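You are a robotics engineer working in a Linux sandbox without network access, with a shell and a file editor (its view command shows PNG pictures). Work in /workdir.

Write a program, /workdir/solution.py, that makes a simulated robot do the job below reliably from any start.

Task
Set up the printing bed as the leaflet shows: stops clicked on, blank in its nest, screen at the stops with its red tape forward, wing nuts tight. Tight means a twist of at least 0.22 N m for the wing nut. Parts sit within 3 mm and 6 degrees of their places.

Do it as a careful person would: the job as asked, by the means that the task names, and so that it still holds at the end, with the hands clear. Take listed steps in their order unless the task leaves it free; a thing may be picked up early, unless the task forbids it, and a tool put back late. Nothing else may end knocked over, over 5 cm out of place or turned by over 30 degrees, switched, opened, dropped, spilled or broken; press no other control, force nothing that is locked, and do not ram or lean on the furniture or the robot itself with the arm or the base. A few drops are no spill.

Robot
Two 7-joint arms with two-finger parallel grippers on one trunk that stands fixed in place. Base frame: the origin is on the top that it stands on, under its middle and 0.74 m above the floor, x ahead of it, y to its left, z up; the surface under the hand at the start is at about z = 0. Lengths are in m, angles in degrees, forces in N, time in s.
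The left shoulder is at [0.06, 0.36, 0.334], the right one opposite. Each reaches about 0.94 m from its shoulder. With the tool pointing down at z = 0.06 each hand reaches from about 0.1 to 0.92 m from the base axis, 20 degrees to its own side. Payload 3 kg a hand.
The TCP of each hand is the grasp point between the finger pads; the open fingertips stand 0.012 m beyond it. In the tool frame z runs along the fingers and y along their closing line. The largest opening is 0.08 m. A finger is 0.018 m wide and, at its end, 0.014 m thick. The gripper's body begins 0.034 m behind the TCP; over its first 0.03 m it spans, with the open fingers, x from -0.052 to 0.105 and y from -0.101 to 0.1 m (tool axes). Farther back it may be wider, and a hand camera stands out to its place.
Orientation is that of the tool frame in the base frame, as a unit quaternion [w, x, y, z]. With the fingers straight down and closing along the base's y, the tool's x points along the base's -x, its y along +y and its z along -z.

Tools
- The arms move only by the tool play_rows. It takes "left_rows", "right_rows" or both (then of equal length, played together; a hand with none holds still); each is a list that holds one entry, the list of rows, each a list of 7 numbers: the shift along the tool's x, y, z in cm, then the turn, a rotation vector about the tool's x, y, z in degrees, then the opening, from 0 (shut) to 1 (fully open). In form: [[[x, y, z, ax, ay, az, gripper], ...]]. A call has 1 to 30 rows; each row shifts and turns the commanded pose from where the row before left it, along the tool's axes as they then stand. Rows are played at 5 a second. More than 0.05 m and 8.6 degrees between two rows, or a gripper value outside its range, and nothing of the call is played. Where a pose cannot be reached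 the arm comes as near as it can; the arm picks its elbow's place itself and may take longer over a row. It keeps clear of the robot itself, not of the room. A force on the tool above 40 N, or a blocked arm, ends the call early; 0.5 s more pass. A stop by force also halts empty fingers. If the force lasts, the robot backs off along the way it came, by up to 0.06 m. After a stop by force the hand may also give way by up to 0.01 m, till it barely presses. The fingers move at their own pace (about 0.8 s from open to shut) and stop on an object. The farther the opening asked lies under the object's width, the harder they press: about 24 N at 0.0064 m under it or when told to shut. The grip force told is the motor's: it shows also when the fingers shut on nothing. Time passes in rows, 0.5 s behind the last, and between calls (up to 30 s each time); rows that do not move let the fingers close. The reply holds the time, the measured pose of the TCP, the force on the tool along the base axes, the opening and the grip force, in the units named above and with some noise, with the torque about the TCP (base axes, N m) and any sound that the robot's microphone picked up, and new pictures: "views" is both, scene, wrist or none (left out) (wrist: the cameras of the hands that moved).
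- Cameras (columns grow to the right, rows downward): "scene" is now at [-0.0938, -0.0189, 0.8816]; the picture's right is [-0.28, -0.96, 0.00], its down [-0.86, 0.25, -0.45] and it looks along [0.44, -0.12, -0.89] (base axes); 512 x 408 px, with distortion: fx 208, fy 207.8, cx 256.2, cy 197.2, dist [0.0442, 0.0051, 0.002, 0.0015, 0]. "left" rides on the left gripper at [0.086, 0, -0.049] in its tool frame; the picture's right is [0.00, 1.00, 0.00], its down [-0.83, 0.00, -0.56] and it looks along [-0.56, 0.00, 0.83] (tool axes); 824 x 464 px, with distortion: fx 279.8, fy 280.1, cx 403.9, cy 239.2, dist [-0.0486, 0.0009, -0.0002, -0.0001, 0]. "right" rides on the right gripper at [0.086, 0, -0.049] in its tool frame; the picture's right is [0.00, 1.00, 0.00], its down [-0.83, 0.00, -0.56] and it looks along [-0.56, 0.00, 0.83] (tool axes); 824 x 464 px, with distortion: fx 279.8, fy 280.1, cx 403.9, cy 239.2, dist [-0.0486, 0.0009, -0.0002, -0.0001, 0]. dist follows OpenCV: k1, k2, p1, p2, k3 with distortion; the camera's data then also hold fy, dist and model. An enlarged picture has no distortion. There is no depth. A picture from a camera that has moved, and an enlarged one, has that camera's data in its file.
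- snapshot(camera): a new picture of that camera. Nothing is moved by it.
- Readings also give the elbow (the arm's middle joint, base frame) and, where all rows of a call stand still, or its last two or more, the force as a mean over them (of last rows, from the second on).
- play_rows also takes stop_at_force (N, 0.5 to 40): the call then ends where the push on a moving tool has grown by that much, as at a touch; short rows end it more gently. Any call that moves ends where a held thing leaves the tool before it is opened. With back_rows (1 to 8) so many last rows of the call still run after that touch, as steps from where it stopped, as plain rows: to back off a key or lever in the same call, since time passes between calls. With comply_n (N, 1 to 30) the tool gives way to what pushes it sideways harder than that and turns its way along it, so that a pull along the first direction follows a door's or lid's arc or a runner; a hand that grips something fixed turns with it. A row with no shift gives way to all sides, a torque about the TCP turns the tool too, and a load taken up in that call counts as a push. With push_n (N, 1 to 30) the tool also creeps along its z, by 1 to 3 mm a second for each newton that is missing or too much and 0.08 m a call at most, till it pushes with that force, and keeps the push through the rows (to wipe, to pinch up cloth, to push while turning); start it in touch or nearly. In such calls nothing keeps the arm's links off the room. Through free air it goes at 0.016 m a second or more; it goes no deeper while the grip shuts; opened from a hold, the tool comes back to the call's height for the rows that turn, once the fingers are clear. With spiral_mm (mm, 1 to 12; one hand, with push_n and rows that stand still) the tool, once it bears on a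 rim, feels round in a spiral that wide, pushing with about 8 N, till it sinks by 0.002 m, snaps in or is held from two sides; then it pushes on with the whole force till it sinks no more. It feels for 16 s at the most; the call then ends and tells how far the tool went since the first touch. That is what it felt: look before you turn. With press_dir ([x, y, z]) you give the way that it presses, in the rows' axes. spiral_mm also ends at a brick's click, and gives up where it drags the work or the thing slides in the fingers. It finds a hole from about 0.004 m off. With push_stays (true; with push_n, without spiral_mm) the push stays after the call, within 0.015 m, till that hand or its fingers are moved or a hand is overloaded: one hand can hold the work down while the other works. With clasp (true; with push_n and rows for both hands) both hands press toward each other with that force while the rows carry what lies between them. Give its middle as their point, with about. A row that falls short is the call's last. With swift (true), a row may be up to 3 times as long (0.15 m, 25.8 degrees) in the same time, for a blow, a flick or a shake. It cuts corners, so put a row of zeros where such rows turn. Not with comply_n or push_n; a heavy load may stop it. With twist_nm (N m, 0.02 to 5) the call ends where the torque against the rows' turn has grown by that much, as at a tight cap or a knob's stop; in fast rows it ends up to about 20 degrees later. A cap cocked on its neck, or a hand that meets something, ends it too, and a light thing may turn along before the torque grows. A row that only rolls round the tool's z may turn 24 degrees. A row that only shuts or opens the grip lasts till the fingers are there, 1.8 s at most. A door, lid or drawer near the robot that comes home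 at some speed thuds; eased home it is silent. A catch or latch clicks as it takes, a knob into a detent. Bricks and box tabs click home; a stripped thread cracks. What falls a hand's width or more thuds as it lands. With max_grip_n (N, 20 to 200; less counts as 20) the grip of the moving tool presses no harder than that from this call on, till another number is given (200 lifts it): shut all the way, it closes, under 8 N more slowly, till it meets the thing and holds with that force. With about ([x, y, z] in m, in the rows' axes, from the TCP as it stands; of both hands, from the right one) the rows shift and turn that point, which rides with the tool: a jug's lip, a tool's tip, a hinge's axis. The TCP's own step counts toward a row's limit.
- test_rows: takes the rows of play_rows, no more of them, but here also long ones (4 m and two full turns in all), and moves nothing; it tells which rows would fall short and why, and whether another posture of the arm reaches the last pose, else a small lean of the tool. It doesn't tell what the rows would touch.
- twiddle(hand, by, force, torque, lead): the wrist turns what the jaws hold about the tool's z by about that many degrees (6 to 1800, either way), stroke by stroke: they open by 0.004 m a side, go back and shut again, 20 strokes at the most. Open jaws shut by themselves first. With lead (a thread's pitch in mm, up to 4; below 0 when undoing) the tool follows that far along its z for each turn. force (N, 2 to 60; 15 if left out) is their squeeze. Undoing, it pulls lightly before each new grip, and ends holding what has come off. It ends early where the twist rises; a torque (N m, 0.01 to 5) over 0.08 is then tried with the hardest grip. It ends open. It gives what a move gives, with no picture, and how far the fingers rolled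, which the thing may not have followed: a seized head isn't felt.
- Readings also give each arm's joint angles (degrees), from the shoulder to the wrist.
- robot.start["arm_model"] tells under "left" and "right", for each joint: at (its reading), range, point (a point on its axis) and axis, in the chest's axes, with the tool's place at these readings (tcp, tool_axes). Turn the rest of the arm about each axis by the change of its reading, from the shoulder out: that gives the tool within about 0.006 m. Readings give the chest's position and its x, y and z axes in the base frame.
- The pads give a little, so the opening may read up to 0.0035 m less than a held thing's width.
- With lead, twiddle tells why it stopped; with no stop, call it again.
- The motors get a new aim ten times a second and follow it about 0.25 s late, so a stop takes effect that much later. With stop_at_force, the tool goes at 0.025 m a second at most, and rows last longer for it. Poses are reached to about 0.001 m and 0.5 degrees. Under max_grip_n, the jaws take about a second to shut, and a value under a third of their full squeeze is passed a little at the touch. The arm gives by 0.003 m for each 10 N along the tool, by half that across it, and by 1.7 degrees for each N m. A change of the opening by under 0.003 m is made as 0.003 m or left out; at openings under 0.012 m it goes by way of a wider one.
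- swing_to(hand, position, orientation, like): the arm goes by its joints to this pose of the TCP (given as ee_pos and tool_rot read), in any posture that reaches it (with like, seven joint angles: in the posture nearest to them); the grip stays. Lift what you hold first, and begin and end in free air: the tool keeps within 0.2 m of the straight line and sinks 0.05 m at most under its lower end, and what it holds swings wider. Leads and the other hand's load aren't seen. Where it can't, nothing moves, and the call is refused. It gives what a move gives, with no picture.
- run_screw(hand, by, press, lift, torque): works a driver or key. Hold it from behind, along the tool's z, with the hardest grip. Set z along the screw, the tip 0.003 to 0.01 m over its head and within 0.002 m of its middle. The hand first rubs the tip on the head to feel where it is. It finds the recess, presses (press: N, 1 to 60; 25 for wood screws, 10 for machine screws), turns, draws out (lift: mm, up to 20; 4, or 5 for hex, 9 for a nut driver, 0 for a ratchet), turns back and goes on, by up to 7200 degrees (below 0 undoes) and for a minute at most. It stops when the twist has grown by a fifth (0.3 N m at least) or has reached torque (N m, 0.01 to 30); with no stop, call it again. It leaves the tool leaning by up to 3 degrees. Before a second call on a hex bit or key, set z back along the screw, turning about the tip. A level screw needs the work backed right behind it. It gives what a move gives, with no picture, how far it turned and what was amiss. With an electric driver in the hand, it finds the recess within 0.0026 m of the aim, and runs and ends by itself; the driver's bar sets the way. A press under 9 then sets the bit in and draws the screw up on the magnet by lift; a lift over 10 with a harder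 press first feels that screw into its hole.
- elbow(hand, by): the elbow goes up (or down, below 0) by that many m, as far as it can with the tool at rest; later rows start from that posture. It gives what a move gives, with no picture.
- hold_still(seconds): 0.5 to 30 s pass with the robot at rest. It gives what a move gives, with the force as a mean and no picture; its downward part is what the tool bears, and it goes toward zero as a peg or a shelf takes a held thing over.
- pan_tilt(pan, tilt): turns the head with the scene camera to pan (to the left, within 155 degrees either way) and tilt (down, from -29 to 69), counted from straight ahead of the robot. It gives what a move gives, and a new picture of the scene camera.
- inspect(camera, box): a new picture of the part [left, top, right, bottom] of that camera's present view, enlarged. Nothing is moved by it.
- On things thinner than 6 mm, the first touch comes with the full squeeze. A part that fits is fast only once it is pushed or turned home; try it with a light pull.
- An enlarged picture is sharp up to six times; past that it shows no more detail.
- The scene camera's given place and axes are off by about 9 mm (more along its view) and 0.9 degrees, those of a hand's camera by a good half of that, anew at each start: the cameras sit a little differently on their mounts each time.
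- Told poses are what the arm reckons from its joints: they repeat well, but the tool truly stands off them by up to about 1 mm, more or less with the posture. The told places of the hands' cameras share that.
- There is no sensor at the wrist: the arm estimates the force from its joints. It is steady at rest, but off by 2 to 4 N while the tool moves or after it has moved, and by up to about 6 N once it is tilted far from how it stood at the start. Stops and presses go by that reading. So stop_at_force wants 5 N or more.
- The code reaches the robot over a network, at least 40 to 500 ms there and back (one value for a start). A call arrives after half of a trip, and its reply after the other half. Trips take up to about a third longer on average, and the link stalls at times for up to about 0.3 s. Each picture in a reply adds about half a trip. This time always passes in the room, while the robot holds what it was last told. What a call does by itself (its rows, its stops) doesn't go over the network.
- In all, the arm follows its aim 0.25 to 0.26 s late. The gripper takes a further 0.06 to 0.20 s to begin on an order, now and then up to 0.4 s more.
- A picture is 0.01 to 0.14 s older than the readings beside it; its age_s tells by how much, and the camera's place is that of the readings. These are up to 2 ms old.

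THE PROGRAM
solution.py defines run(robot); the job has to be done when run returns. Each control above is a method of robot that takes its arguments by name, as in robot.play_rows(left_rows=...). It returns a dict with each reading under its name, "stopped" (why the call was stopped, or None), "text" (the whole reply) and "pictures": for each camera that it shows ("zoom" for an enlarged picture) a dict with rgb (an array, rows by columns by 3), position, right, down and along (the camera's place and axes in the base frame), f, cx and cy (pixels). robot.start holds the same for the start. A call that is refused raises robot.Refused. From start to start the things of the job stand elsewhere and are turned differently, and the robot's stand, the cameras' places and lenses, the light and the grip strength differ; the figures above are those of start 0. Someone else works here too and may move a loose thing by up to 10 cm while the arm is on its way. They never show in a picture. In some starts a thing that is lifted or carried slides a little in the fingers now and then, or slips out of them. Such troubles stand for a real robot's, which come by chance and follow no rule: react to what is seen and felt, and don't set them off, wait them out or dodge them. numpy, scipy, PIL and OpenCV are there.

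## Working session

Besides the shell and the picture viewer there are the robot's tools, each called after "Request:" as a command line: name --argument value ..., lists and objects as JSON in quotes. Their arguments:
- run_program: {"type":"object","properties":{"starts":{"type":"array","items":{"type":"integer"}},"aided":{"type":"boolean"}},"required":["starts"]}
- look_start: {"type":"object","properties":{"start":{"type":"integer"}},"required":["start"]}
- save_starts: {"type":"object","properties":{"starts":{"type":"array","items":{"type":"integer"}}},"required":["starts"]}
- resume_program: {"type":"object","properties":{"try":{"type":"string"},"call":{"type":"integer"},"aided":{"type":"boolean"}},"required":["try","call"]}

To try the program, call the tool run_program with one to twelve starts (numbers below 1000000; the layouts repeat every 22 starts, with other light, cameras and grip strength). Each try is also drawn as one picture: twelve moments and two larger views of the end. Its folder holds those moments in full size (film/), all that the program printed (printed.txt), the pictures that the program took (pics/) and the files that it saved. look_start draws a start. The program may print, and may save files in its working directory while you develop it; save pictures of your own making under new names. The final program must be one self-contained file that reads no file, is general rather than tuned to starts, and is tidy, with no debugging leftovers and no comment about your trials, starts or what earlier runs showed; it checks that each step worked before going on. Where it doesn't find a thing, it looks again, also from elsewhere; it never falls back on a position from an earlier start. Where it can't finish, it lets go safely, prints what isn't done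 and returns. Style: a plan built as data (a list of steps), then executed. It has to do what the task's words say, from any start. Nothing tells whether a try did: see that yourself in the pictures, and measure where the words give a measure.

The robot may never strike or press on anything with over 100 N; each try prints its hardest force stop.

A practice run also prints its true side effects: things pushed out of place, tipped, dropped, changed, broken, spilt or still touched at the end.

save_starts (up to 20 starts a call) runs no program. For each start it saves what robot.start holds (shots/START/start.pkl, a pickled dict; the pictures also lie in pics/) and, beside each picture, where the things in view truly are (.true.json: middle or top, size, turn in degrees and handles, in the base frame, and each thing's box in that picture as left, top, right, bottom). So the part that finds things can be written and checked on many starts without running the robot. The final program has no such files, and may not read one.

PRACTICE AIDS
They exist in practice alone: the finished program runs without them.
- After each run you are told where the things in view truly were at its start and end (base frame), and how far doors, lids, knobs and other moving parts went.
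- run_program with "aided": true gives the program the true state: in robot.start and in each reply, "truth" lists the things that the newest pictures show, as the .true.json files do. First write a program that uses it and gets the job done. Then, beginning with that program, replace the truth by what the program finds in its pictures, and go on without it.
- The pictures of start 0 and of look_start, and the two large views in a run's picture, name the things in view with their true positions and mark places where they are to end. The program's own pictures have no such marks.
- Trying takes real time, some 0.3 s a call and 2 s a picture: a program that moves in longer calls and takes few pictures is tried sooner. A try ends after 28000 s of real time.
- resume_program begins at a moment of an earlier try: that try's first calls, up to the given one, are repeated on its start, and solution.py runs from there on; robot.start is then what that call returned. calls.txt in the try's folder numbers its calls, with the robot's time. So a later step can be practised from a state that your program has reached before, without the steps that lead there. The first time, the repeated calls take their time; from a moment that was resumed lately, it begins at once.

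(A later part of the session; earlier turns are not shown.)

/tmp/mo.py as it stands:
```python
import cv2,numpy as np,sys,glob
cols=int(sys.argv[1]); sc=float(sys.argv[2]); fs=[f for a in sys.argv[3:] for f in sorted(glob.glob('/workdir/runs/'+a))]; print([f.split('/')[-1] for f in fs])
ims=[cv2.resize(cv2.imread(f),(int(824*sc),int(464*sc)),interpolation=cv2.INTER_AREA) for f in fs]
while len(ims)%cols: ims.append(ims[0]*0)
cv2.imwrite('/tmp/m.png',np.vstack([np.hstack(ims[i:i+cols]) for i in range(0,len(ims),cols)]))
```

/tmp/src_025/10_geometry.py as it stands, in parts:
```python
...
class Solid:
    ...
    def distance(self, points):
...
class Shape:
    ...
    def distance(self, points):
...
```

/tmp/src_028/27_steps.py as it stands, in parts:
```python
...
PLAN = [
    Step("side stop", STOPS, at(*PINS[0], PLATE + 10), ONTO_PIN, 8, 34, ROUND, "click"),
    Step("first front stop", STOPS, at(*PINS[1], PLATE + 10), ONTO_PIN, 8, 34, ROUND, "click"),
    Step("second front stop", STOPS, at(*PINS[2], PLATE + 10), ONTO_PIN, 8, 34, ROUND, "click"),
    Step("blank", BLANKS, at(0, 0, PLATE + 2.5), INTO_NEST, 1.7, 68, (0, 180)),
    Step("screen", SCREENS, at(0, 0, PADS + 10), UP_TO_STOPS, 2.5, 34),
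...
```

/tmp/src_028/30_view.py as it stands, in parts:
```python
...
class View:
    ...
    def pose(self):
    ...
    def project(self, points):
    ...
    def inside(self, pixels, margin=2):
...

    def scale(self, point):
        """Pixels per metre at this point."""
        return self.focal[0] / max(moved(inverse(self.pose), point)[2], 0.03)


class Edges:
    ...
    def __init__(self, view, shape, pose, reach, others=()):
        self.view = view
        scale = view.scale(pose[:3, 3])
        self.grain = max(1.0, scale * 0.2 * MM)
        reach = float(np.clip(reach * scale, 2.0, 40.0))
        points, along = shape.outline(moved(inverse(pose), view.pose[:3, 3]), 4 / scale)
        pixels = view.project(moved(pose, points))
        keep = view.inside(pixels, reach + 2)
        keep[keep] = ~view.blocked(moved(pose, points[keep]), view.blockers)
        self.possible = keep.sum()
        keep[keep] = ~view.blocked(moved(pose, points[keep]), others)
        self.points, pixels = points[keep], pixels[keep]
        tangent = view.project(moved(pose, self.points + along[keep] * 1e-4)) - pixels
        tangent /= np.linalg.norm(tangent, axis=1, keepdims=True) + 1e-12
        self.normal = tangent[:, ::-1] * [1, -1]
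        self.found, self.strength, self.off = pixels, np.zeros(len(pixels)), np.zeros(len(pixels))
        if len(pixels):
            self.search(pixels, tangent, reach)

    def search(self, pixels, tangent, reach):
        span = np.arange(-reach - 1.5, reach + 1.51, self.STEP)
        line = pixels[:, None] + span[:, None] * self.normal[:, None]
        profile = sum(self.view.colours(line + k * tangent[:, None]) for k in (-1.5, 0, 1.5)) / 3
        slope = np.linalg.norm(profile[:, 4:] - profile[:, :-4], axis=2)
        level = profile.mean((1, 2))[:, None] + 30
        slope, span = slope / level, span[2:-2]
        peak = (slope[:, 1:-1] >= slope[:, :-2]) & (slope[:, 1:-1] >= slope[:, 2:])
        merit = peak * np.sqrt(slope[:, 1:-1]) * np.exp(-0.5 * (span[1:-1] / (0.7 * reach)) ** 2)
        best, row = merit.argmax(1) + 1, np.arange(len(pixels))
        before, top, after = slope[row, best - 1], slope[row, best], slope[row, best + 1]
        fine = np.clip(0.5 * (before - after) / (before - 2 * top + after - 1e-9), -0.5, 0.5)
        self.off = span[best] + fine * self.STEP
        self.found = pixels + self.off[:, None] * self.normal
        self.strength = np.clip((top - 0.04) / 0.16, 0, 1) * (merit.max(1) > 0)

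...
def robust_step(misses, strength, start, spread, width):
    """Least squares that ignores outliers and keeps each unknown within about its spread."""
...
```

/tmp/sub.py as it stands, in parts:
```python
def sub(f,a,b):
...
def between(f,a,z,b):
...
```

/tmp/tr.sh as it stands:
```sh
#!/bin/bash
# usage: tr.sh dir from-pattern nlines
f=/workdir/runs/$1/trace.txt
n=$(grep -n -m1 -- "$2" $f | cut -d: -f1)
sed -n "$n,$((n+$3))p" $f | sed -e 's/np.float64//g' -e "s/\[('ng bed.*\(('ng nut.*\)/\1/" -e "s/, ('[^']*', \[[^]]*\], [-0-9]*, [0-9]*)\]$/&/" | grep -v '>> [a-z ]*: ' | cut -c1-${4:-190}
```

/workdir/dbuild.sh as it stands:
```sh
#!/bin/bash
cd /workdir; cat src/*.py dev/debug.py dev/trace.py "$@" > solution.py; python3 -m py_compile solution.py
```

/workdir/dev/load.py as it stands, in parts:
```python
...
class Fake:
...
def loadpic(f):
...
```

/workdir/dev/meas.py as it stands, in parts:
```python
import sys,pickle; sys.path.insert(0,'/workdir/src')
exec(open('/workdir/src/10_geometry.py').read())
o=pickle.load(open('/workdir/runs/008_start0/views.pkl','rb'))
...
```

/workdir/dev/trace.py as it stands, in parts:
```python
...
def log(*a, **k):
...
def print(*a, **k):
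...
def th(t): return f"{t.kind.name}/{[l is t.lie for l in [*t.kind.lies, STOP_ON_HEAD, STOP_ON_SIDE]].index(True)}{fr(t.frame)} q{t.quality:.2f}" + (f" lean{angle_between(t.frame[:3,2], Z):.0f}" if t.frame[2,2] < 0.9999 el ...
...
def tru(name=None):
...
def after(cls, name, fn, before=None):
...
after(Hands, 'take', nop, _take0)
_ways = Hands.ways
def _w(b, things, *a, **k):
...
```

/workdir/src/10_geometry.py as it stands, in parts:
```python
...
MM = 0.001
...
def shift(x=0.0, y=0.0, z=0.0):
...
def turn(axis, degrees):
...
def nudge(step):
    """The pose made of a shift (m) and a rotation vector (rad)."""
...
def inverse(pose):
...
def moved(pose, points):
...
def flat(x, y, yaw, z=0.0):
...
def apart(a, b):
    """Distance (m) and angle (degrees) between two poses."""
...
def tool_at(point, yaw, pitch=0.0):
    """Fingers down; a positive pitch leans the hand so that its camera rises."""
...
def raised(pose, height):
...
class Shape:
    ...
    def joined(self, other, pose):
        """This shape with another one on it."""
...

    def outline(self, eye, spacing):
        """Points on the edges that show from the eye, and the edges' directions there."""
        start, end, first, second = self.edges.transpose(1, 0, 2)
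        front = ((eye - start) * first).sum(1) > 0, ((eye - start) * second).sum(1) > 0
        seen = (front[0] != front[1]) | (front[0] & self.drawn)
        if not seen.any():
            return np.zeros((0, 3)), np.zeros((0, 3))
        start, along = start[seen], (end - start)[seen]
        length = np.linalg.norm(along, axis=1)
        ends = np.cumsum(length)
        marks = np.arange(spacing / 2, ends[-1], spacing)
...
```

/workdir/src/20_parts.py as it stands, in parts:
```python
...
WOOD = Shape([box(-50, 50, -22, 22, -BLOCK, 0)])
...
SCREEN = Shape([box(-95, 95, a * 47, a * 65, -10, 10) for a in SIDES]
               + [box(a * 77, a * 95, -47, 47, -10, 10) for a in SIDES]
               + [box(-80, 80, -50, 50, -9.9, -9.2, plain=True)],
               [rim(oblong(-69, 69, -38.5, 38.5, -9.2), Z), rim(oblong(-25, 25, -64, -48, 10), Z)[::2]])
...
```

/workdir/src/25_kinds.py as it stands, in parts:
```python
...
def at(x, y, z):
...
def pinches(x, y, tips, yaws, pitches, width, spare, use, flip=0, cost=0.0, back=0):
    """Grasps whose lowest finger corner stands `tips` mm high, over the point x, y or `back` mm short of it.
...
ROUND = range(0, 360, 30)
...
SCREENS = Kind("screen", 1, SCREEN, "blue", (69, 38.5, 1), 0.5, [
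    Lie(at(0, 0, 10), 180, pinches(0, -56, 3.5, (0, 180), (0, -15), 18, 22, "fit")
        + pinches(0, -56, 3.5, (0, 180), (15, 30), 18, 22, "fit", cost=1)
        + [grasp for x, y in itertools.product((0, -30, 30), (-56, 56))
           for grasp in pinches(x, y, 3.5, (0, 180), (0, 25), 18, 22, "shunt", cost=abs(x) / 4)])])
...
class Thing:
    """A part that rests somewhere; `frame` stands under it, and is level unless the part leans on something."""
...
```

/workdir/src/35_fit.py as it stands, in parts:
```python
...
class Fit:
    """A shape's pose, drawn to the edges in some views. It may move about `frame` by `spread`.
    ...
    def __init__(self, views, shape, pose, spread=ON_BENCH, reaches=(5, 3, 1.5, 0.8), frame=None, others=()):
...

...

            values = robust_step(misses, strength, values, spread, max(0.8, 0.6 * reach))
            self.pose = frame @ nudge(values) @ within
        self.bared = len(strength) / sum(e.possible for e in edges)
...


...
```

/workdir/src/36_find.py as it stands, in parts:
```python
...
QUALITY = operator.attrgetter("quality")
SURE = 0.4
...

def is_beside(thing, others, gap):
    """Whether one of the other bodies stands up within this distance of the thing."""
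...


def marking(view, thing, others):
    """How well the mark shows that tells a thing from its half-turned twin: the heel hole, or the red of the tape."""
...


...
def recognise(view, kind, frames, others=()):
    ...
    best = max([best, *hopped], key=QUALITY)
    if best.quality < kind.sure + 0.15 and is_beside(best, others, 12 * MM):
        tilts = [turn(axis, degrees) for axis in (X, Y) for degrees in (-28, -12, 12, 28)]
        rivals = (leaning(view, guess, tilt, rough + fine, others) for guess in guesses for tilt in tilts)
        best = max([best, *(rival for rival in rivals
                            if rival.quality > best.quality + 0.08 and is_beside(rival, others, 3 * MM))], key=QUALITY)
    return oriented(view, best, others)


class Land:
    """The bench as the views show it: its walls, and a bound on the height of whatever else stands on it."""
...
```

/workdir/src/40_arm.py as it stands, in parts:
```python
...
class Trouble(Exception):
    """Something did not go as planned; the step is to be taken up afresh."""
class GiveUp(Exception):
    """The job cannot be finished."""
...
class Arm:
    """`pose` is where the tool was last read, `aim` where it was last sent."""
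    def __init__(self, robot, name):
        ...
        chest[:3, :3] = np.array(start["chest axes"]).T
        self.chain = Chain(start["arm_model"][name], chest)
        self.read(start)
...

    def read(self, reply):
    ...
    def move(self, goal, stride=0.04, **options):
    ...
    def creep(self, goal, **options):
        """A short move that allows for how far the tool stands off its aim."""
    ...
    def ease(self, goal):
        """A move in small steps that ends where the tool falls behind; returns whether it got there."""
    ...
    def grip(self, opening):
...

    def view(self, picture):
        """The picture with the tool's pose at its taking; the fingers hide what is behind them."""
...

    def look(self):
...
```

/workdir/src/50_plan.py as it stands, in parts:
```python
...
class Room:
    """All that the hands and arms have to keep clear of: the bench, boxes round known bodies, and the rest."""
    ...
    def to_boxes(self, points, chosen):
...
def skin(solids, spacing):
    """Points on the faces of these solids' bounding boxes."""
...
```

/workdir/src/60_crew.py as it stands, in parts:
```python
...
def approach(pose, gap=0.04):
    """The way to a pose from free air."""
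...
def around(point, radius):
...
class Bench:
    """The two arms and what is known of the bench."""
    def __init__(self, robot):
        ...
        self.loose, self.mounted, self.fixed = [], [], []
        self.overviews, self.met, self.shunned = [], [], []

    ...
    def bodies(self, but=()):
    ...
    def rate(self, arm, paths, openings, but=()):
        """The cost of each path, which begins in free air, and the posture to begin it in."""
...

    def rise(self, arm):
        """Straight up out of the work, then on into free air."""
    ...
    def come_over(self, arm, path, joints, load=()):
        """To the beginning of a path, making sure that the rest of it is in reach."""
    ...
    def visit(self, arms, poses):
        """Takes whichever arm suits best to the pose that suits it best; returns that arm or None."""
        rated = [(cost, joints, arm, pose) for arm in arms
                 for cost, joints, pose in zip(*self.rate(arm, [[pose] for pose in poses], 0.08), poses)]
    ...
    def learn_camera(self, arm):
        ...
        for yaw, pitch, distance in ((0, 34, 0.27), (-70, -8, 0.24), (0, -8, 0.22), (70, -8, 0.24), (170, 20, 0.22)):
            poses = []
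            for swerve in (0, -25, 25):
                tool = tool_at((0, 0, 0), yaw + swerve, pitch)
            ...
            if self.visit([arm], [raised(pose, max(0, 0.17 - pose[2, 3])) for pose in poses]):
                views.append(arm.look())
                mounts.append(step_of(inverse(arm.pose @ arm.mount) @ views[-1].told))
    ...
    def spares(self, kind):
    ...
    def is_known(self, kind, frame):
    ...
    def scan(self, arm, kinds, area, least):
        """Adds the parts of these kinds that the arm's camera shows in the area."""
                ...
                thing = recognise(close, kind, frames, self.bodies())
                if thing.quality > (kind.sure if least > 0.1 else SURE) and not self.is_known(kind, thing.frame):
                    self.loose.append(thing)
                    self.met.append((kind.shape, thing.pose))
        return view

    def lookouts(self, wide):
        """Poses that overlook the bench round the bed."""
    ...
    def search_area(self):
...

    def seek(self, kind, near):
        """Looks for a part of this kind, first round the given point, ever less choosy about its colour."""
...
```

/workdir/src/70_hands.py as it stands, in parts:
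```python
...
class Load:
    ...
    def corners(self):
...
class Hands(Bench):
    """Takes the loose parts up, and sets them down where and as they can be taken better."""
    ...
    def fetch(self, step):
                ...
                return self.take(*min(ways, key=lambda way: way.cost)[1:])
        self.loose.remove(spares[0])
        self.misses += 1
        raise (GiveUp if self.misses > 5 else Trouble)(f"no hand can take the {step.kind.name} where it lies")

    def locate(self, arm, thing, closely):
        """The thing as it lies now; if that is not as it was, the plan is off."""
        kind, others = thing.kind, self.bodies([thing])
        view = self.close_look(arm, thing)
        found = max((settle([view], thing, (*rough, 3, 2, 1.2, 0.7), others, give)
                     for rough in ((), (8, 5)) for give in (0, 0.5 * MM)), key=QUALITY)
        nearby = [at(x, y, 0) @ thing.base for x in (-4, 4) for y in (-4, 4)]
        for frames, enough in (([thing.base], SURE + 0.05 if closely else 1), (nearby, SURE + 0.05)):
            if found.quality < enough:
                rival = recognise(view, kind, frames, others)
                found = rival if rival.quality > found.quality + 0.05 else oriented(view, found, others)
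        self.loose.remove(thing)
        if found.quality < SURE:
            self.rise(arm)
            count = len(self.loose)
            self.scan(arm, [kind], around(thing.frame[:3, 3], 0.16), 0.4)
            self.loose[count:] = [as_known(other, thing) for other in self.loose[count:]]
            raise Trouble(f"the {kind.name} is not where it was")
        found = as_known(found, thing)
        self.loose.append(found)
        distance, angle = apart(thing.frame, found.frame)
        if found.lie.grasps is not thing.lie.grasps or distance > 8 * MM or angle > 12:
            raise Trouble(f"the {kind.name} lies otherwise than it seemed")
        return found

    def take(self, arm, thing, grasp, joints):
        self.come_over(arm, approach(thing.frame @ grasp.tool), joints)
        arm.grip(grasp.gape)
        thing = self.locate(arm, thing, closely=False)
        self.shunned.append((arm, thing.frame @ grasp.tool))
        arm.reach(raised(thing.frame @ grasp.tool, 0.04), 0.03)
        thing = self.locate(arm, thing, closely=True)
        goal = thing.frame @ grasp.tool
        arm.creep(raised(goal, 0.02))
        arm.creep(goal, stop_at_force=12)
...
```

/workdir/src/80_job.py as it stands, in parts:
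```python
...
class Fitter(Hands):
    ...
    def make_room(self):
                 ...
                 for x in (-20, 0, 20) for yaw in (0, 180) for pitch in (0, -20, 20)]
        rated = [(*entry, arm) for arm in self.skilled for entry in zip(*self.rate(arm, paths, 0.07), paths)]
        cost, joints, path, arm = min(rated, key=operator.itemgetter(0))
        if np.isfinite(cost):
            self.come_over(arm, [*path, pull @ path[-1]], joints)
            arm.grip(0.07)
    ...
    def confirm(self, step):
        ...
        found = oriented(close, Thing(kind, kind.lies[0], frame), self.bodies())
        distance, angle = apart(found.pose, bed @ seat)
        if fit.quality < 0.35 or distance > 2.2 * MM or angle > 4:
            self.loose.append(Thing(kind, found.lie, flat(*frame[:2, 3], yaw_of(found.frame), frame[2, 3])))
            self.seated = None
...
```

```bash
cd /workdir/runs/036_start57; ls o0[5-9]* o1* | tr '\n' ' ' | cut -c1-2500; sed -n 594,608p calls.txt | cut -c1-200
```

```text
o050_rec23.jpg o051_rec21.jpg o052_rec17.jpg o053_rec31.jpg o054_rec18.jpg o055_rec28.jpg o056_rec11.jpg o057_rec19.jpg o058_rec43.jpg o059_rec19.jpg o060_rec43.jpg o061_trouble.jpg o062_rec58.jpg o063_trouble.jpg o064_rec31.jpg o065_rec23.jpg o066_rec36.jpg o067_rec19.jpg o068_rec24.jpg o069_rec22.jpg o070_trouble.jpg o071_rec25.jpg o072_rec15.jpg o073_rec19.jpg o074_rec25.jpg o075_rec14.jpg o076_rec26.jpg o077_rec12.jpg o078_rec20.jpg o079_rec32.jpg o080_rec49.jpg o081_rec50.jpg o082_trouble.jpg o083_rec47.jpg o084_rec38.jpg o085_rec32.jpg o086_rec10.jpg o087_rec15.jpg o088_rec10.jpg o089_rec17.jpg o090_trouble.jpg o091_rec24.jpg o092_rec20.jpg o093_rec31.jpg o094_rec31.jpg o095_rec15.jpg o096_rec19.jpg o097_rec27.jpg o098_rec12.jpg o099_rec21.jpg o100_rec29.jpg o101_rec55.jpg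 o102_rec43.jpg o103_rec42.jpg o104_trouble.jpg o105_rec21.jpg o106_rec38.jpg o107_trouble.jpg o108_rec37.jpg o109_rec17.jpg o110_rec17.jpg o111_rec34.jpg o112_rec19.jpg o113_rec25.jpg o114_rec10.jpg o115_rec20.jpg o116_rec34.jpg o117_rec26.jpg o118_rec46.jpg o119_rec33.jpg o120_rec31.jpg o121_rec15.jpg o122_rec19.jpg o123_rec16.jpg o124_rec15.jpg o125_rec12.jpg o126_rec15.jpg o127_trouble.jpg o128_rec41.jpg o129_rec52.jpg o130_trouble.jpg o131_rec67.jpg o132_pick.jpg o133_held.jpg o134_held.jpg o135_rec57.jpg o136_trouble.jpg o137_rec57.jpg o138_pick.jpg o139_rec58.jpg o140_pick.jpg o141_held.jpg 
594 706.2 s play_rows
595 707.1 s play_rows
596 707.9 s play_rows
597 708.8 s play_rows
598 709.6 s play_rows
599 711.1 s play_rows
600 712.9 s play_rows
601 717.6 s swing_to
602 719.3 s swing_to
603 721.5 s swing_to
604 721.6 s test_rows
605 722.9 s play_rows
606 723.0 s inspect
607 732.8 s snapshot
608 733.0 s inspect
```

```bash
cd /workdir/runs/036_start57; ls o04*; python3 /tmp/mo.py 3 0.66 '036_start57/o04[12]*' '036_start57/o05[038]*' '036_start57/o06[26]*' '036_start57/o101*' '036_start57/o131*'
```

```text
o040_pick.jpg
o041_held.jpg
o042_rec47.jpg
o043_pick.jpg
o044_rec0.jpg
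o045_rec0.jpg
o046_rec16.jpg
o047_rec17.jpg
o048_rec14.jpg
o049_trouble.jpg
['o041_held.jpg', 'o042_rec47.jpg', 'o050_rec23.jpg', 'o053_rec31.jpg', 'o058_rec43.jpg', 'o062_rec58.jpg', 'o066_rec36.jpg', 'o101_rec55.jpg', 'o131_rec67.jpg']
```

View /tmp/m.png

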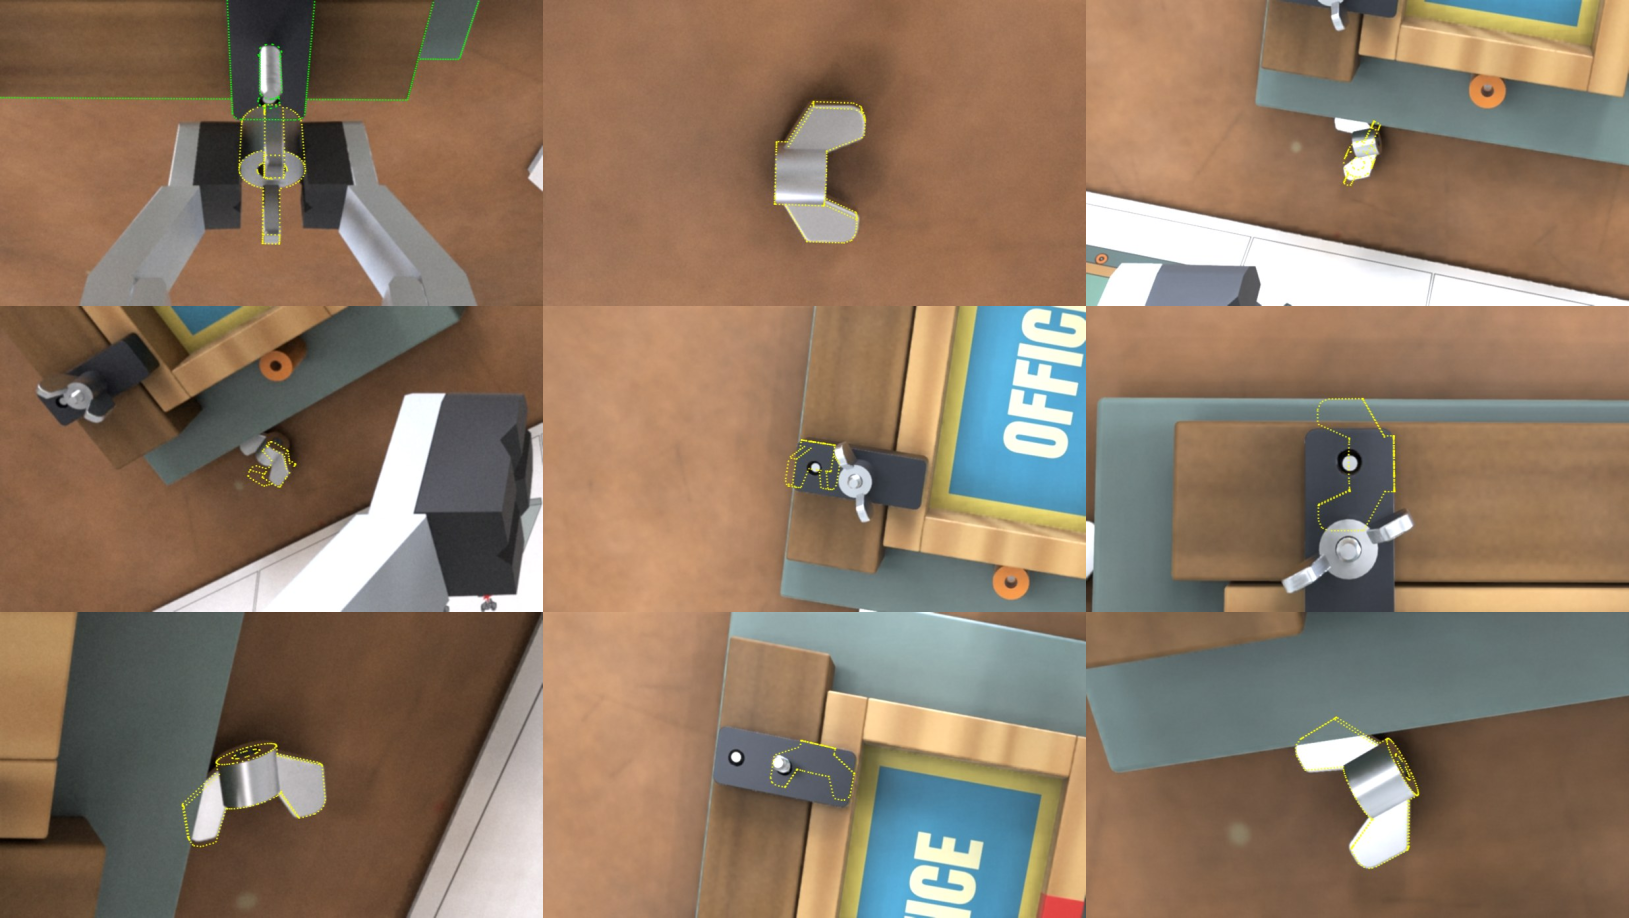

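```bash
cd /workdir; cat > /tmp/e3.py <<'EOF'
exec(open('/tmp/sub.py').read())
sub('src/30_view.py','''    def scale(self, point):
        """Pixels per metre at this point."""
        return self.focal[0] / max(moved(inverse(self.pose), point)[2], 0.03)
''','''    def scale(self, points):
        """Pixels per metre at these points."""
        return self.focal[0] / np.maximum(moved(inverse(self.pose), points)[..., 2], 0.03)
''')
sub('src/30_view.py','''        reach = float(np.clip(reach * scale, 2.0, 40.0))
        points, along = shape.outline(moved(inverse(pose), view.pose[:3, 3]), 4 / scale)
        pixels = view.project(moved(pose, points))
        keep = view.inside(pixels, reach + 2)
''','''        points, along = shape.outline(moved(inverse(pose), view.pose[:3, 3]), 4 / scale)
        pixels = view.project(moved(pose, points))
        nearness = np.maximum(view.scale(moved(pose, points)) / scale, 1)
        reach = np.clip(reach * scale * nearness, 2.0, 40.0)[:, None]
        keep = view.inside(pixels, reach + 2)
''')
sub('src/30_view.py','self.points, pixels = points[keep], pixels[keep]','self.points, self.nearness, pixels = points[keep], nearness[keep], pixels[keep]')
sub('src/30_view.py','self.search(pixels, tangent, reach)','self.search(pixels, tangent, reach[keep])')
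sub('src/30_view.py','span = np.arange(-reach - 1.5, reach + 1.51, self.STEP)','span = np.arange(-reach.max() - 1.5, reach.max() + 1.51, self.STEP)')
sub('src/30_view.py','''peak = (slope[:, 1:-1] >= slope[:, :-2]) & (slope[:, 1:-1] >= slope[:, 2:])
''','''peak = (slope[:, 1:-1] >= np.maximum(slope[:, :-2], slope[:, 2:])) & (np.abs(span[1:-1]) < reach + 0.1)
''')
sub('src/35_fit.py','''            values = robust_step(misses, strength, values, spread, max(0.8, 0.6 * reach))
''','''            width = max(0.8, 0.6 * reach) * np.concatenate([e.nearness for e in edges])
            values = robust_step(misses, strength, values, spread, width)
''')
EOF
cat > /tmp/th.py <<'EOF'
exec(open('/workdir/dev/load.py').read())
import re,os
for run in sys.argv[1:]:
    d=f'/workdir/runs/{run}/'; tr=open(d+'trace.txt').read()
    fixes={m[0]:nudge(np.r_[np.array(m[1].split(),float)*MM,np.radians(np.array(m[2].split(),float))]) for m in re.findall(r'camera (\w+) True \[([^]]*)\] \[([^]]*)\]',tr)}
    m=re.search(r'TAKE (\w+) screen.*tool \(.* y(\S+) p(\S+)\)(?:(?!TAKE).|\n)*?\n\[ *\S+ #(\d+)\]   held q(\S+) \S+ (\[[^]]*\])',tr)
    line=m[0].split('\n')[0]; hand=m[1]; pitch=-float(m[3]); fy=float(re.search(r'y(\S+)\) q',line)[1]); yaw=round((float(m[2])-fy)/180)*180
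    t0=float(re.search(r'\[ *(\S+) #%s\]'%m[4],tr)[1])
    calls=[l.split() for l in open(d+'calls.txt')]
    # pictures are numbered apart from calls: find by order
    pics=sorted(glob.glob(d+'pics/*.json'),key=lambda f:int(os.path.basename(f).split('_')[0])); pics=[p for p in pics if 'true' not in p and not os.path.basename(p).startswith('000')]
    k=sum(1 for c in calls if c[3] in('snapshot','inspect') and int(c[0])<=int(m[4]))-1
    rb=Fake(int(run.split('start')[1])%22); a=Arm(rb,hand); a.fix=fixes[hand]; a.width=0.0178
    v=a.view(loadpic(pics[k][:-5]))
    g=pinches(0,-56,3.5,[yaw],[pitch],18,22,'fit')[0]; meant=inverse(g.tool)@SCREENS.lies[0].pose
    out=[]
    for dx in (-4,-2,0,2,4):
        f=Fit([v],SCREEN,v.tool@meant@at(dx,0,0),Hands.IN_HAND,(3,2,1.2,0.6,0.4),v.tool); out.append((round(float((inverse(v.tool@meant)@f.pose)[0,3]*1000),1),round(f.quality,2)))
    print(run,hand,pitch,yaw,os.path.basename(pics[k]),m[5],m[6],out)
EOF
ls shots | tr '\n' ' '; R="036_start61 036_start60 036_start63 036_start44 036_start45 036_start51 036_start58 036_start59"; python3 /tmp/th.py $R; python3 /tmp/e3.py; echo; python3 /tmp/th.py $R
```

```text
0 1 10 11 12 13 14 15 16 17 18 19 2 20 21 3 4 5 6 7 8 9 036_start61 right -15.0 -180 257_right.json 0.67 [-1.66  0.36  0.92] [(-2.2, 0.66), (-2.1, 0.67), (-2.0, 0.67), (0.8, 0.68), (-0.2, 0.68)]
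036_start60 left -15.0 0 261_left.json 0.67 [0.05 0.35 0.78] [(0.4, 0.63), (0.7, 0.64), (-0.3, 0.67), (0.9, 0.64), (0.9, 0.64)]
036_start63 right 25.0 180 262_right.json 0.73 [-0.18  0.27  0.49] [(-4.5, 0.23), (-0.9, 0.24), (0.3, 0.22), (2.0, 0.21), (4.0, 0.21)]
036_start44 right -0.0 180 267_right.json 0.72 [ 0.34 -0.62  1.65] [(-4.5, 0.28), (-2.9, 0.29), (0.4, 0.3), (0.9, 0.3), (3.9, 0.29)]
036_start45 right 30.0 180 260_right.json 0.67 [-0.5   0.33  0.97] [(-0.5, 0.66), (-0.4, 0.67), (-0.4, 0.67), (-0.4, 0.67), (3.9, 0.47)]
036_start51 right -15.0 180 249_right.json 0.75 [ 2.08 -0.09  6.56] [(-7.8, 0.32), (-0.5, 0.31), (-0.4, 0.31), (2.7, 0.35), (2.2, 0.39)]
036_start58 right 30.0 -180 261_right.json 0.74 [ 0.01 -0.58  0.72] [(-4.1, 0.58), (0.3, 0.74), (0.3, 0.74), (0.4, 0.74), (6.1, 0.56)]
036_start59 right 30.0 -180 250_right.json 0.81 [-0.14  0.42  0.01] [(-3.4, 0.56), (0.0, 0.81), (0.0, 0.81), (0.0, 0.81), (3.6, 0.54)]

036_start61 right -15.0 -180 257_right.json 0.67 [-1.66  0.36  0.92] [(-1.9, 0.66), (-1.8, 0.67), (0.8, 0.68), (0.8, 0.68), (0.8, 0.68)]
036_start60 left -15.0 0 261_left.json 0.67 [0.05 0.35 0.78] [(-0.3, 0.67), (-0.3, 0.67), (-0.3, 0.67), (-0.3, 0.67), (-0.3, 0.67)]
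036_start63 right 25.0 180 262_right.json 0.73 [-0.18  0.27  0.49] [(-4.4, 0.23), (-1.0, 0.25), (-0.2, 0.24), (-0.1, 0.24), (2.9, 0.23)]
036_start44 right -0.0 180 267_right.json 0.72 [ 0.34 -0.62  1.65] [(-3.9, 0.3), (-3.9, 0.3), (0.2, 0.31), (0.3, 0.3), (4.8, 0.3)]
036_start45 right 30.0 180 260_right.json 0.67 [-0.5   0.33  0.97] [(-0.4, 0.67), (-0.4, 0.67), (-0.4, 0.67), (-0.4, 0.67), (3.9, 0.47)]
036_start51 right -15.0 180 249_right.json 0.75 [ 2.08 -0.09  6.56] [(-7.6, 0.38), (-6.8, 0.39), (-3.1, 0.33), (2.0, 0.4), (2.0, 0.4)]
036_start58 right 30.0 -180 261_right.json 0.74 [ 0.01 -0.58  0.72] [(-4.1, 0.58), (0.4, 0.74), (0.4, 0.74), (0.4, 0.75), (6.1, 0.56)]
036_start59 right 30.0 -180 250_right.json 0.81 [-0.14  0.42  0.01] [(-3.4, 0.56), (0.0, 0.81), (0.0, 0.81), (0.0, 0.81), (3.6, 0.54)]
```

```bash
cd /workdir; cat > /tmp/e4.py <<'EOF'
exec(open('/tmp/sub.py').read())
sub('src/25_kinds.py','''pinches(0, -56, 3.5, (0, 180), (0, -15), 18, 22, "fit")
        + pinches(0, -56, 3.5, (0, 180), (15, 30), 18, 22, "fit", cost=1)
''','''pinches(0, -56, 3.5, (0, 180), (0, 15, 30), 18, 22, "fit")
        + pinches(0, -56, 3.5, (0, 180), [-15], 18, 22, "fit", cost=3)
''')
sub('src/10_geometry.py','''    def outline(self, eye, spacing):''','''    def holds(self, points, depth):
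        """Which points lie this deep within it."""
        return np.any([(points @ s.planes[:, :3].T + s.planes[:, 3]).max(1) < -depth for s in self.solids], 0)

    def outline(self, eye, spacing):''')
between('src/36_find.py','def is_beside(','def marking(','''def leeway(thing, others):
    """For points all over the thing, how far off the nearest of the other bodies stands up."""
    points = moved(thing.pose, skin(thing.kind.shape.solids, 8 * MM))
    points[:, 2] = np.maximum(points[:, 2], thing.base[2, 3] + 1.5 * MM)
    room = Room(list(others))
    tops = room.halves[:, 2] - room.backs[:, 2, 3]
    return room.to_boxes(points, tops > thing.base[2, 3] + 1 * MM).min(1, initial=1.0)


''')
sub('src/36_find.py','and is_beside(best, others, 12 * MM):','and leeway(best, others).min() < 12 * MM:')
sub('src/36_find.py','''        best = max([best, *(rival for rival in rivals
                            if rival.quality > best.quality + 0.08 and is_beside(rival, others, 3 * MM))], key=QUALITY)
''','''        rivals = [rival for rival in rivals if rival.quality > best.quality + 0.08]
        best = max([best, *(rival for rival in rivals if leeway(rival, others).min() < 3 * MM)], key=QUALITY)
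''')
# facing
sub('src/40_arm.py','''    def view(self, picture):''','''    def facing(self, point, distance, yaw, pitch):
        """The tool's pose in which the camera looks at the point from about this distance."""
        tool = tool_at((0, 0, 0), yaw, pitch)
        camera = tool @ self.mount
        tool = shift(*point - distance * camera[:3, 2] - camera[:3, 3]) @ tool
        return raised(tool, max(0, 0.17 - tool[2, 3]))

    def view(self, picture):''')
between('src/60_crew.py','''            poses = []
            for swerve in (0, -25, 25):''','''                views.append(arm.look())''','''            if self.visit([arm], [arm.facing(middle, distance, yaw + swerve, pitch) for swerve in (0, -25, 25)]):
''')
sub('src/60_crew.py','self.overviews, self.met, self.shunned = [], [], []','self.overviews, self.met, self.shunned, self.hunches = [], [], [], []')
sub('src/60_crew.py','''                if thing.quality > (kind.sure if least > 0.1 else SURE) and not self.is_known(kind, thing.frame):
                    self.loose.append(thing)
                    self.met.append((kind.shape, thing.pose))
''','''                sunken = self.built.holds(moved(inverse(self.bed), thing.corners), 1.5 * MM).mean() > 0.1
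                if sunken or self.is_known(kind, thing.frame):
                    continue
                if thing.quality > (kind.sure if least > 0.1 else SURE):
                    self.loose.append(thing)
                    self.met.append((kind.shape, thing.pose))
                elif thing.quality > 0.2:
                    self.hunches.append(thing)
''')
between('src/60_crew.py','    def seek(self, kind, near):',None,'''    def searches(self, kind, near):
        """Poses to look from, the area to look over, and how choosy to be; hunches get a look from right above."""
        for least, wide in ((0.5, False), (0.2, True), (0.07, True)):
            for poses in sorted(self.lookouts(wide), key=lambda poses: abs(poses[0][1, 3] - near[1])):
                yield poses, self.search_area(), least
            points = []
            for hunch in sorted(self.hunches, key=QUALITY, reverse=True):
                if hunch.kind is kind and all(np.linalg.norm(hunch.pose[:3, 3] - point) > 0.03 for point in points):
                    points.append(hunch.pose[:3, 3])
            for point in points[:3]:
                poses = [self.skilled[0].facing(point, 0.25, yaw, 30) for yaw in ROUND]
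                yield poses, around(point, 0.04 + max(kind.patch) * MM), min(least, 0.2)
            self.hunches = []

    def seek(self, kind, near):
        """Looks for one more part of this kind, first round the given point."""
        known = len(self.spares(kind))
        for poses, area, least in self.searches(kind, near):
            arm = self.visit(self.skilled, poses)
            if arm:
                self.scan(arm, [kind], area, least)
            if len(self.spares(kind)) > known:
                break
        self.land, self.hunches = Land(self.overviews, self.met), []
''')
# drag
sub('src/70_hands.py','''        self.loose.remove(spares[0])
        self.misses += 1
        raise (GiveUp if self.misses > 5 else Trouble)(f"no hand can take the {step.kind.name} where it lies")
''','''        self.misses += 1
        if self.misses > 8:
            raise GiveUp(f"no hand can take the {step.kind.name} where it lies")
        return self.drag(spares[self.misses % len(spares)])

    def drag(self, thing):
        """Draws a part that no hand can take toward free room, with the shut fingertips pressed on it."""
        others, middle = self.bodies([thing]), thing.corners.mean(0)

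        def freedom(pull):
            gaps = [leeway(Thing(thing.kind, thing.lie, shift(*share * pull) @ thing.frame), others)
                    for share in (0.2, 0.5, 1)]
            return np.minimum(gaps[-1], 0.03).mean() + 3 * min(np.min(gaps), 0)

        pulls = sorted((moved(turn(Z, yaw), 0.04 * X) for yaw in ROUND), key=freedom, reverse=True)
        pull = shift(*pulls[self.misses // 2])
        top = moved(inverse(thing.frame), thing.corners)[:, 2].max()
        tools = [shift(*middle[:2], thing.frame[2, 3] + top) @ grasp.tool
                 for grasp in pinches(0, 0, 5, ROUND, (0, -25, 35), 0, 0, "shunt")]
        paths = [[*approach(tool), pull @ tool] for tool in tools]
        cost, joints, path, arm = self.best_path(paths, 0.0, [thing])
        if not np.isfinite(cost) or thing.kind is SCREENS:
            self.loose.remove(thing)
            raise Trouble(f"no hand reaches the {thing.kind.name} where it seems to lie")
        self.come_over(arm, path, joints)
        thing = self.locate(arm, thing, closely=False)
        arm.grip(0)
        arm.reach(path[1], 0.03)
        arm.creep(path[2], stop_at_force=12)
        arm.ease(raised(arm.aim, -10 * MM))
        arm.move(pull @ arm.aim, 2 * MM, push_n=7)
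        arm.aim = arm.pose
        self.loose.remove(thing)
        self.rise(arm)
        arm.grip(0.08)
        self.scan(arm, [thing.kind], around(middle, 0.16), 0.2)
''')
sub('src/60_crew.py','''    def rise(self, arm):''','''    def best_path(self, paths, opening, but=(), arms=None):
        """The cost, the first posture, the path and the arm of the best way to follow one of the paths."""
        rated = [(*entry, arm) for arm in arms or self.skilled
                 for entry in zip(*self.rate(arm, paths, opening, but), paths)]
        return min(rated, key=operator.itemgetter(0))

    def rise(self, arm):''')
between('src/60_crew.py','''        rated = [(cost, joints, arm, pose) for arm in arms''','''        try:
            if np.isfinite(cost):''','''        cost, joints, (pose,), arm = self.best_path([[pose] for pose in poses], 0.08, arms=arms)
''')
sub('src/80_job.py','''        rated = [(*entry, arm) for arm in self.skilled for entry in zip(*self.rate(arm, paths, 0.07), paths)]
        cost, joints, path, arm = min(rated, key=operator.itemgetter(0))
''','''        cost, joints, path, arm = self.best_path(paths, 0.07)
''')
sub('src/80_job.py','''        distance, angle = apart(found.pose, bed @ seat)
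        if fit.quality < 0.35 or distance > 2.2 * MM or angle > 4:
''','''        offset, sight = (fit.pose - bed @ seat)[:3, 3], (fit.pose - close.pose)[:3, 3]
        offset -= 0.6 * sight * (offset @ sight) / (sight @ sight)  # depth is seen least well
        if fit.quality < 0.35 or np.linalg.norm(offset) > 2 * MM or apart(found.pose, bed @ seat)[1] > 4:
''')
sub('dev/trace.py','''_ways = Hands.ways''','''after(Hands, 'drag', lambda r, b, t: log('DRAGGED', *[th(x) for x in b.spares(t.kind)], tru(t.kind.name)), lambda b, t: log('DRAG', th(t)))
_ways = Hands.ways''')
EOF
python3 /tmp/e4.py; grep -n "self.seek(" src/*.py; sed -n 190,200p runs/036_start50/calls.txt; ls dev/x*.py; cat dbuild.sh
```

```text
src/70_hands.py:98:            self.seek(step.kind, self.bed[:3, 3])
src/80_job.py:115:            self.seek(load.kind, arm.pose[:3, 3])
190 230.0 s inspect
191 231.2 s play_rows
192 232.6 s play_rows
193 233.9 s play_rows
194 235.7 s play_rows
195 237.3 s hold_still
196 239.1 s play_rows
197 239.1 s snapshot
198 239.4 s inspect
199 243.7 s swing_to
200 244.7 s hold_still
dev/x1.py
dev/x10.py
dev/x11.py
dev/x2.py
dev/x3.py
dev/x4.py
dev/x5.py
dev/x6.py
dev/x7.py
dev/x8.py
dev/x9.py
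dev/x_turn.py
#!/bin/bash
cd /workdir; cat src/*.py dev/debug.py dev/trace.py "$@" > solution.py; python3 -m py_compile solution.py
```

```bash
cd /workdir; cat > dev/skip50.py <<'EOF'


_K = 3
_sv = Bench.survey
def _survey(b):
    for s in PLAN[:_K]:
        b.mounted.append((s.kind, s.seat)); b.built = b.built.joined(s.kind.shape, s.seat)
    del PLAN[:_K]; del PLAN[2:]
    _sv(b)
    b.fixed.append((WOOD, flat(0.2642, 0.1123, 91.5, 0.012)))
Bench.survey = _survey
EOF
./dbuild.sh dev/skip50.py; awk 'length>120' src/*.py
```

```text
(no output)
```

Request:
resume_program --try "036_start50" --call 196 --aided true

```text
start 50: the program ran to its end; ended at 239 s after 0 calls; force stops 0; side effects: none; picture: runs/037_start50/film.png
truly, at the start (base frame, m): printing bed middle [0.414, -0.137, 0.037], turned -1.0 degrees; sign blank middle [0.264, 0.113, 0.015], turned -88.0 degrees; printing screen middle [0.404, -0.405, 0.01], turned 45.0 degrees; clamp strap middle [0.17, 0.093, 0.005], turned 149.0 degrees; clamp strap middle [0.519, 0.189, 0.005], turned -74.0 degrees; register stop middle [0.261, 0.005, 0.01], turned 31.0 degrees; register stop middle [0.368, 0.049, 0.01], turned -116.0 degrees; register stop middle [0.424, 0.263, 0.01], turned -55.0 degrees; wing nut middle [0.153, -0.231, 0.008], turned 146.0 degrees; printing leaflet middle [0.679, -0.13, 0.133], turned -90.0 degrees; reflective tape roll middle [0.62, -0.55, 0.013], turned -180.0 degrees; reflective tape roll middle [0.7, -0.48, 0.013], turned -180.0 degrees; reflective tape roll middle [0.61, -0.67, 0.013], turned -180.0 degrees; reflective tape roll middle [0.72, -0.6, 0.013], turned -180.0 degrees
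truly, at the end (base frame, m): printing bed middle [0.414, -0.137, 0.037], turned -1.0 degrees; sign blank middle [0.31, 0.106, 0.003], turned -89.0 degrees; printing screen middle [0.404, -0.405, 0.01], turned 45.0 degrees; clamp strap middle [0.17, 0.093, 0.005], turned 149.0 degrees; clamp strap middle [0.519, 0.189, 0.005], turned -74.0 degrees; register stop middle [0.352, -0.222, 0.031], turned 59.0 degrees; register stop middle [0.309, -0.147, 0.031], turned -106.0 degrees; wing nut middle [0.153, -0.231, 0.008], turned 146.0 degrees; wing nut middle [0.18, -0.406, 0.008], turned -65.0 degrees; wooden block middle [0.264, 0.113, 0.006], turned -88.0 degrees
Traceback (most recent call last):
  File "solution.py", line 2234, in run
    try: _run(Spy(robot))
         ~~~~^^^^^^^^^^^^
  File "solution.py", line 2068, in run
    fitter, steps = Fitter(robot), list(PLAN)
                    ~~~~~~^^^^^^^
  File "solution.py", line 1793, in __init__
    super().__init__(robot)
    ~~~~~~~~~~~~~~~~^^^^^^^
  File "solution.py", line 1531, in __init__
    super().__init__(robot)
    ~~~~~~~~~~~~~~~~^^^^^^^
  File "solution.py", line 1256, in __init__
    self.arms = [Arm(robot, "left"), Arm(robot, "right")]
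                 ~~~^^^^^^^^^^^^^^^
  File "solution.py", line 941, in __init__
    self.lens = start["pictures"][name]
                ~~~~~~~~~~~~~~~~~^^^^^^
KeyError: 'left'
END real 215
```

```bash
cd /workdir; cat > dev/resume.py <<'EOF'


_run2 = run
def run(robot):
    st = robot.start
    for n in ('left', 'right'):
        if n not in st['pictures']: st['pictures'][n] = robot.snapshot(camera=n)['pictures'][n]
    if 'arm_model' not in st: st['arm_model'] = _MODEL
    _run2(robot)
EOF
python3 - <<'EOF'
import pickle
m=pickle.load(open('/workdir/shots/6/start.pkl','rb'))['arm_model']
open('/workdir/dev/resume.py','a').write('_MODEL = '+repr(m)+'\n')
EOF
sed -i 's/^    del PLAN\[:_K\]; del PLAN\[2:\]$//; s/^_sv = Bench.survey/_DONE = PLAN[:_K]; del PLAN[:_K]; del PLAN[1:]\n_sv = Bench.survey/; s/for s in PLAN\[:_K\]:/for s in _DONE:/' dev/skip50.py; ./dbuild.sh dev/skip50.py dev/resume.py; tail -c 300 dev/resume.py
```

```text
351, 0.804], [0.0574, 0.9984, -0.0013], [0.9169, -0.0532, -0.3955], [0.0579, 0.9983, 0.0], [0.0011, -0.0001, -1.0]], 'slides': [False, False, False, False, False, False, False], 'tcp': [0.4114, -0.38, 0.0201], 'tool_axes': [[-1.0, 0.0007, -0.0011], [0.0007, 1.0, -0.0001], [0.0011, -0.0001, -1.0]]}}
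```

Request:
resume_program --try "036_start50" --call 196 --aided true

```text
start 50: the program ran to its end; ended at 398 s after 101 calls; force stops 0; side effects: none; picture: runs/038_start50/film.png
truly, at the start (base frame, m): printing bed middle [0.414, -0.137, 0.037], turned -1.0 degrees; sign blank middle [0.264, 0.113, 0.015], turned -88.0 degrees; printing screen middle [0.404, -0.405, 0.01], turned 45.0 degrees; clamp strap middle [0.17, 0.093, 0.005], turned 149.0 degrees; clamp strap middle [0.519, 0.189, 0.005], turned -74.0 degrees; register stop middle [0.261, 0.005, 0.01], turned 31.0 degrees; register stop middle [0.368, 0.049, 0.01], turned -116.0 degrees; register stop middle [0.424, 0.263, 0.01], turned -55.0 degrees; wing nut middle [0.153, -0.231, 0.008], turned 146.0 degrees; printing leaflet middle [0.679, -0.13, 0.133], turned -90.0 degrees; reflective tape roll middle [0.62, -0.55, 0.013], turned -180.0 degrees; reflective tape roll middle [0.7, -0.48, 0.013], turned -180.0 degrees; reflective tape roll middle [0.61, -0.67, 0.013], turned -180.0 degrees; reflective tape roll middle [0.72, -0.6, 0.013], turned -180.0 degrees
truly, at the end (base frame, m): printing bed middle [0.414, -0.137, 0.037], turned -1.0 degrees; sign blank middle [0.414, -0.149, 0.024], turned 179.0 degrees; printing screen middle [0.404, -0.405, 0.01], turned 45.0 degrees; clamp strap middle [0.17, 0.093, 0.005], turned 149.0 degrees; clamp strap middle [0.519, 0.189, 0.005], turned -74.0 degrees; register stop middle [0.352, -0.222, 0.031], turned 59.0 degrees; register stop middle [0.309, -0.147, 0.031], turned -106.0 degrees; register stop middle [0.472, -0.225, 0.031], turned -145.0 degrees; wing nut middle [0.153, -0.231, 0.008], turned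 146.0 degrees; wing nut middle [0.18, -0.406, 0.008], turned -65.0 degrees
END real 215
```

```bash
cd /workdir/runs; /tmp/tr.sh 038_start50 " ways blank" 32 200
```

```text
[ 335.3 #53]  ways blank/0(310.5,106.2,-0.0 y91.3) q0.97 86 {}
[ 335.3 #53]  ways blank/0(310.5,106.2,-0.0 y91.3) q0.97 56 {}
[ 335.3 #53] DRAG blank/0(310.5,106.2,-0.0 y91.3) q0.97
[ 343.0 #54]  swing right True (310.5,106.2,161.9 y-0.0 p0) [ 55  12   7 131  -2  37  64] off plan 1.0
[ 343.0 #56]   recognise blank/0(309.9,106.5,0.1 y91.2) q0.77 
[ 343.0 #56]   located blank/0(310.1,106.5,-0.0 y91.2) q0.77 [(' blank', [310, 106, 3], -89, 0)]
[ 345.6 #57]   shut 0.0 (310.8,106.3,161.7 y-0.1 p-0) F [1.3 0.9 1.1]
[ 352.4 #63]   ease blocked [-0.76  1.11 -5.7 ] [0.11 0.11 0.11] F [ 0.4 -3.  10.6]
[ 360.3 #68]   recognise blank/0(349.7,107.3,0.0 y91.3) q0.91 
[ 360.3 #68] DRAGGED blank/0(349.7,107.3,0.0 y91.3) q0.91 [(' blank', [350, 107, 3], -89, 0)]
[ 360.3 #68]  ways blank/0(349.7,107.3,0.0 y91.3) q0.91 86 {'rfit': (2.2), 'rshunt': (7.6), 'lfit': (3.5), 'lshunt': (8.6)}
[ 360.3 #68] TAKE right blank/0(349.7,107.3,0.0 y91.3) q0.91 fit tool (349.7,107.3,13.0 y91.3 p0)
[ 367.0 #69]  swing right True (349.7,107.3,153.0 y91.3 p0) [ 55  16   4 127  -2  37 -32] off plan 2.0
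[ 368.1 #72]   recognise blank/0(349.8,107.3,0.1 y91.3) q0.84 
[ 368.1 #72]   located blank/0(349.8,107.3,0.0 y91.3) q0.85 [(' blank', [350, 107, 3], -89, 0)]
[ 370.5 #74]   located blank/0(349.6,107.5,0.0 y91.3) q0.82 [(' blank', [350, 107, 3], -89, 0)]
[ 375.5 #77]   shut 53.8 (349.4,108.0,12.5 y91.6 p-0) F [ 0.   1.3 -0.2]
[ 377.2 #79]   held q0.85 w53.8 [ 0.82  0.21 -0.12] [-0.08 -0.17 -0.03] tilt -0.2
[ 377.2 #79] PLACE blank
[ 379.9 #80]  swing right True (413.5,-148.0,141.5 y-0.7 p-0) [ 34  -1  -2 154   0  27  32] off plan 5.0
[ 381.1 #83]   held q0.71 w53.8 [-0.14 -0.02  0.06] [0.22 0.07 0.01] tilt -0.1
[ 381.1 #84]   bed q0.72 b0.63 (413.7,-149.0,-0.2 y-1.1) [-0.42 -0.94 -0.17] [-0.02 -0.04 -0.06]
[ 383.3 #87]   held q0.84 w53.8 [ 0.17 -0.03  0.03] [-0.04 -0.11  0.02] tilt -0.2
[ 383.3 #87]   bed q0.62 b0.71 (413.5,-149.1,-0.1 y-0.9) [-0.17 -0.09 -0.09] [ 0.25 -0.03  0.12]
[ 388.6 #92]   lower True [-0.53  0.02 -0.63] [-0.11 -0.18  0.37] F [ 2.4 -1.5  2. ] [ 28  19   2 152  -2   9  33]
[ 391.7 #97]   bed q0.69 b0.88 (413.9,-149.0,-0.1 y-1.0) [ 0.37  0.05 -0.14] [ 0.1  -0.02 -0.06]
[ 391.7 #97]   confirm q0.96 [ 0.22 -0.47  0.1 ] [ 0.06 -0.06 -0.27] rivals [0.52, 0.64, 0.59, 0.52, 0.18, 0.27, 0.29, 0.21] mark  [(' blank', [414, -149, 24], 179, 0)]
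[ 397.9 #99]  swing right True (380.0,-360.0,600.0 y-0.0 p-20) [ -2 -23   1 100   0 123   0] off plan 1.0
[ 397.9 #99] >> END real 215
```

```bash
cd /workdir; ./dbuild.sh
```

```text
(no output)
```

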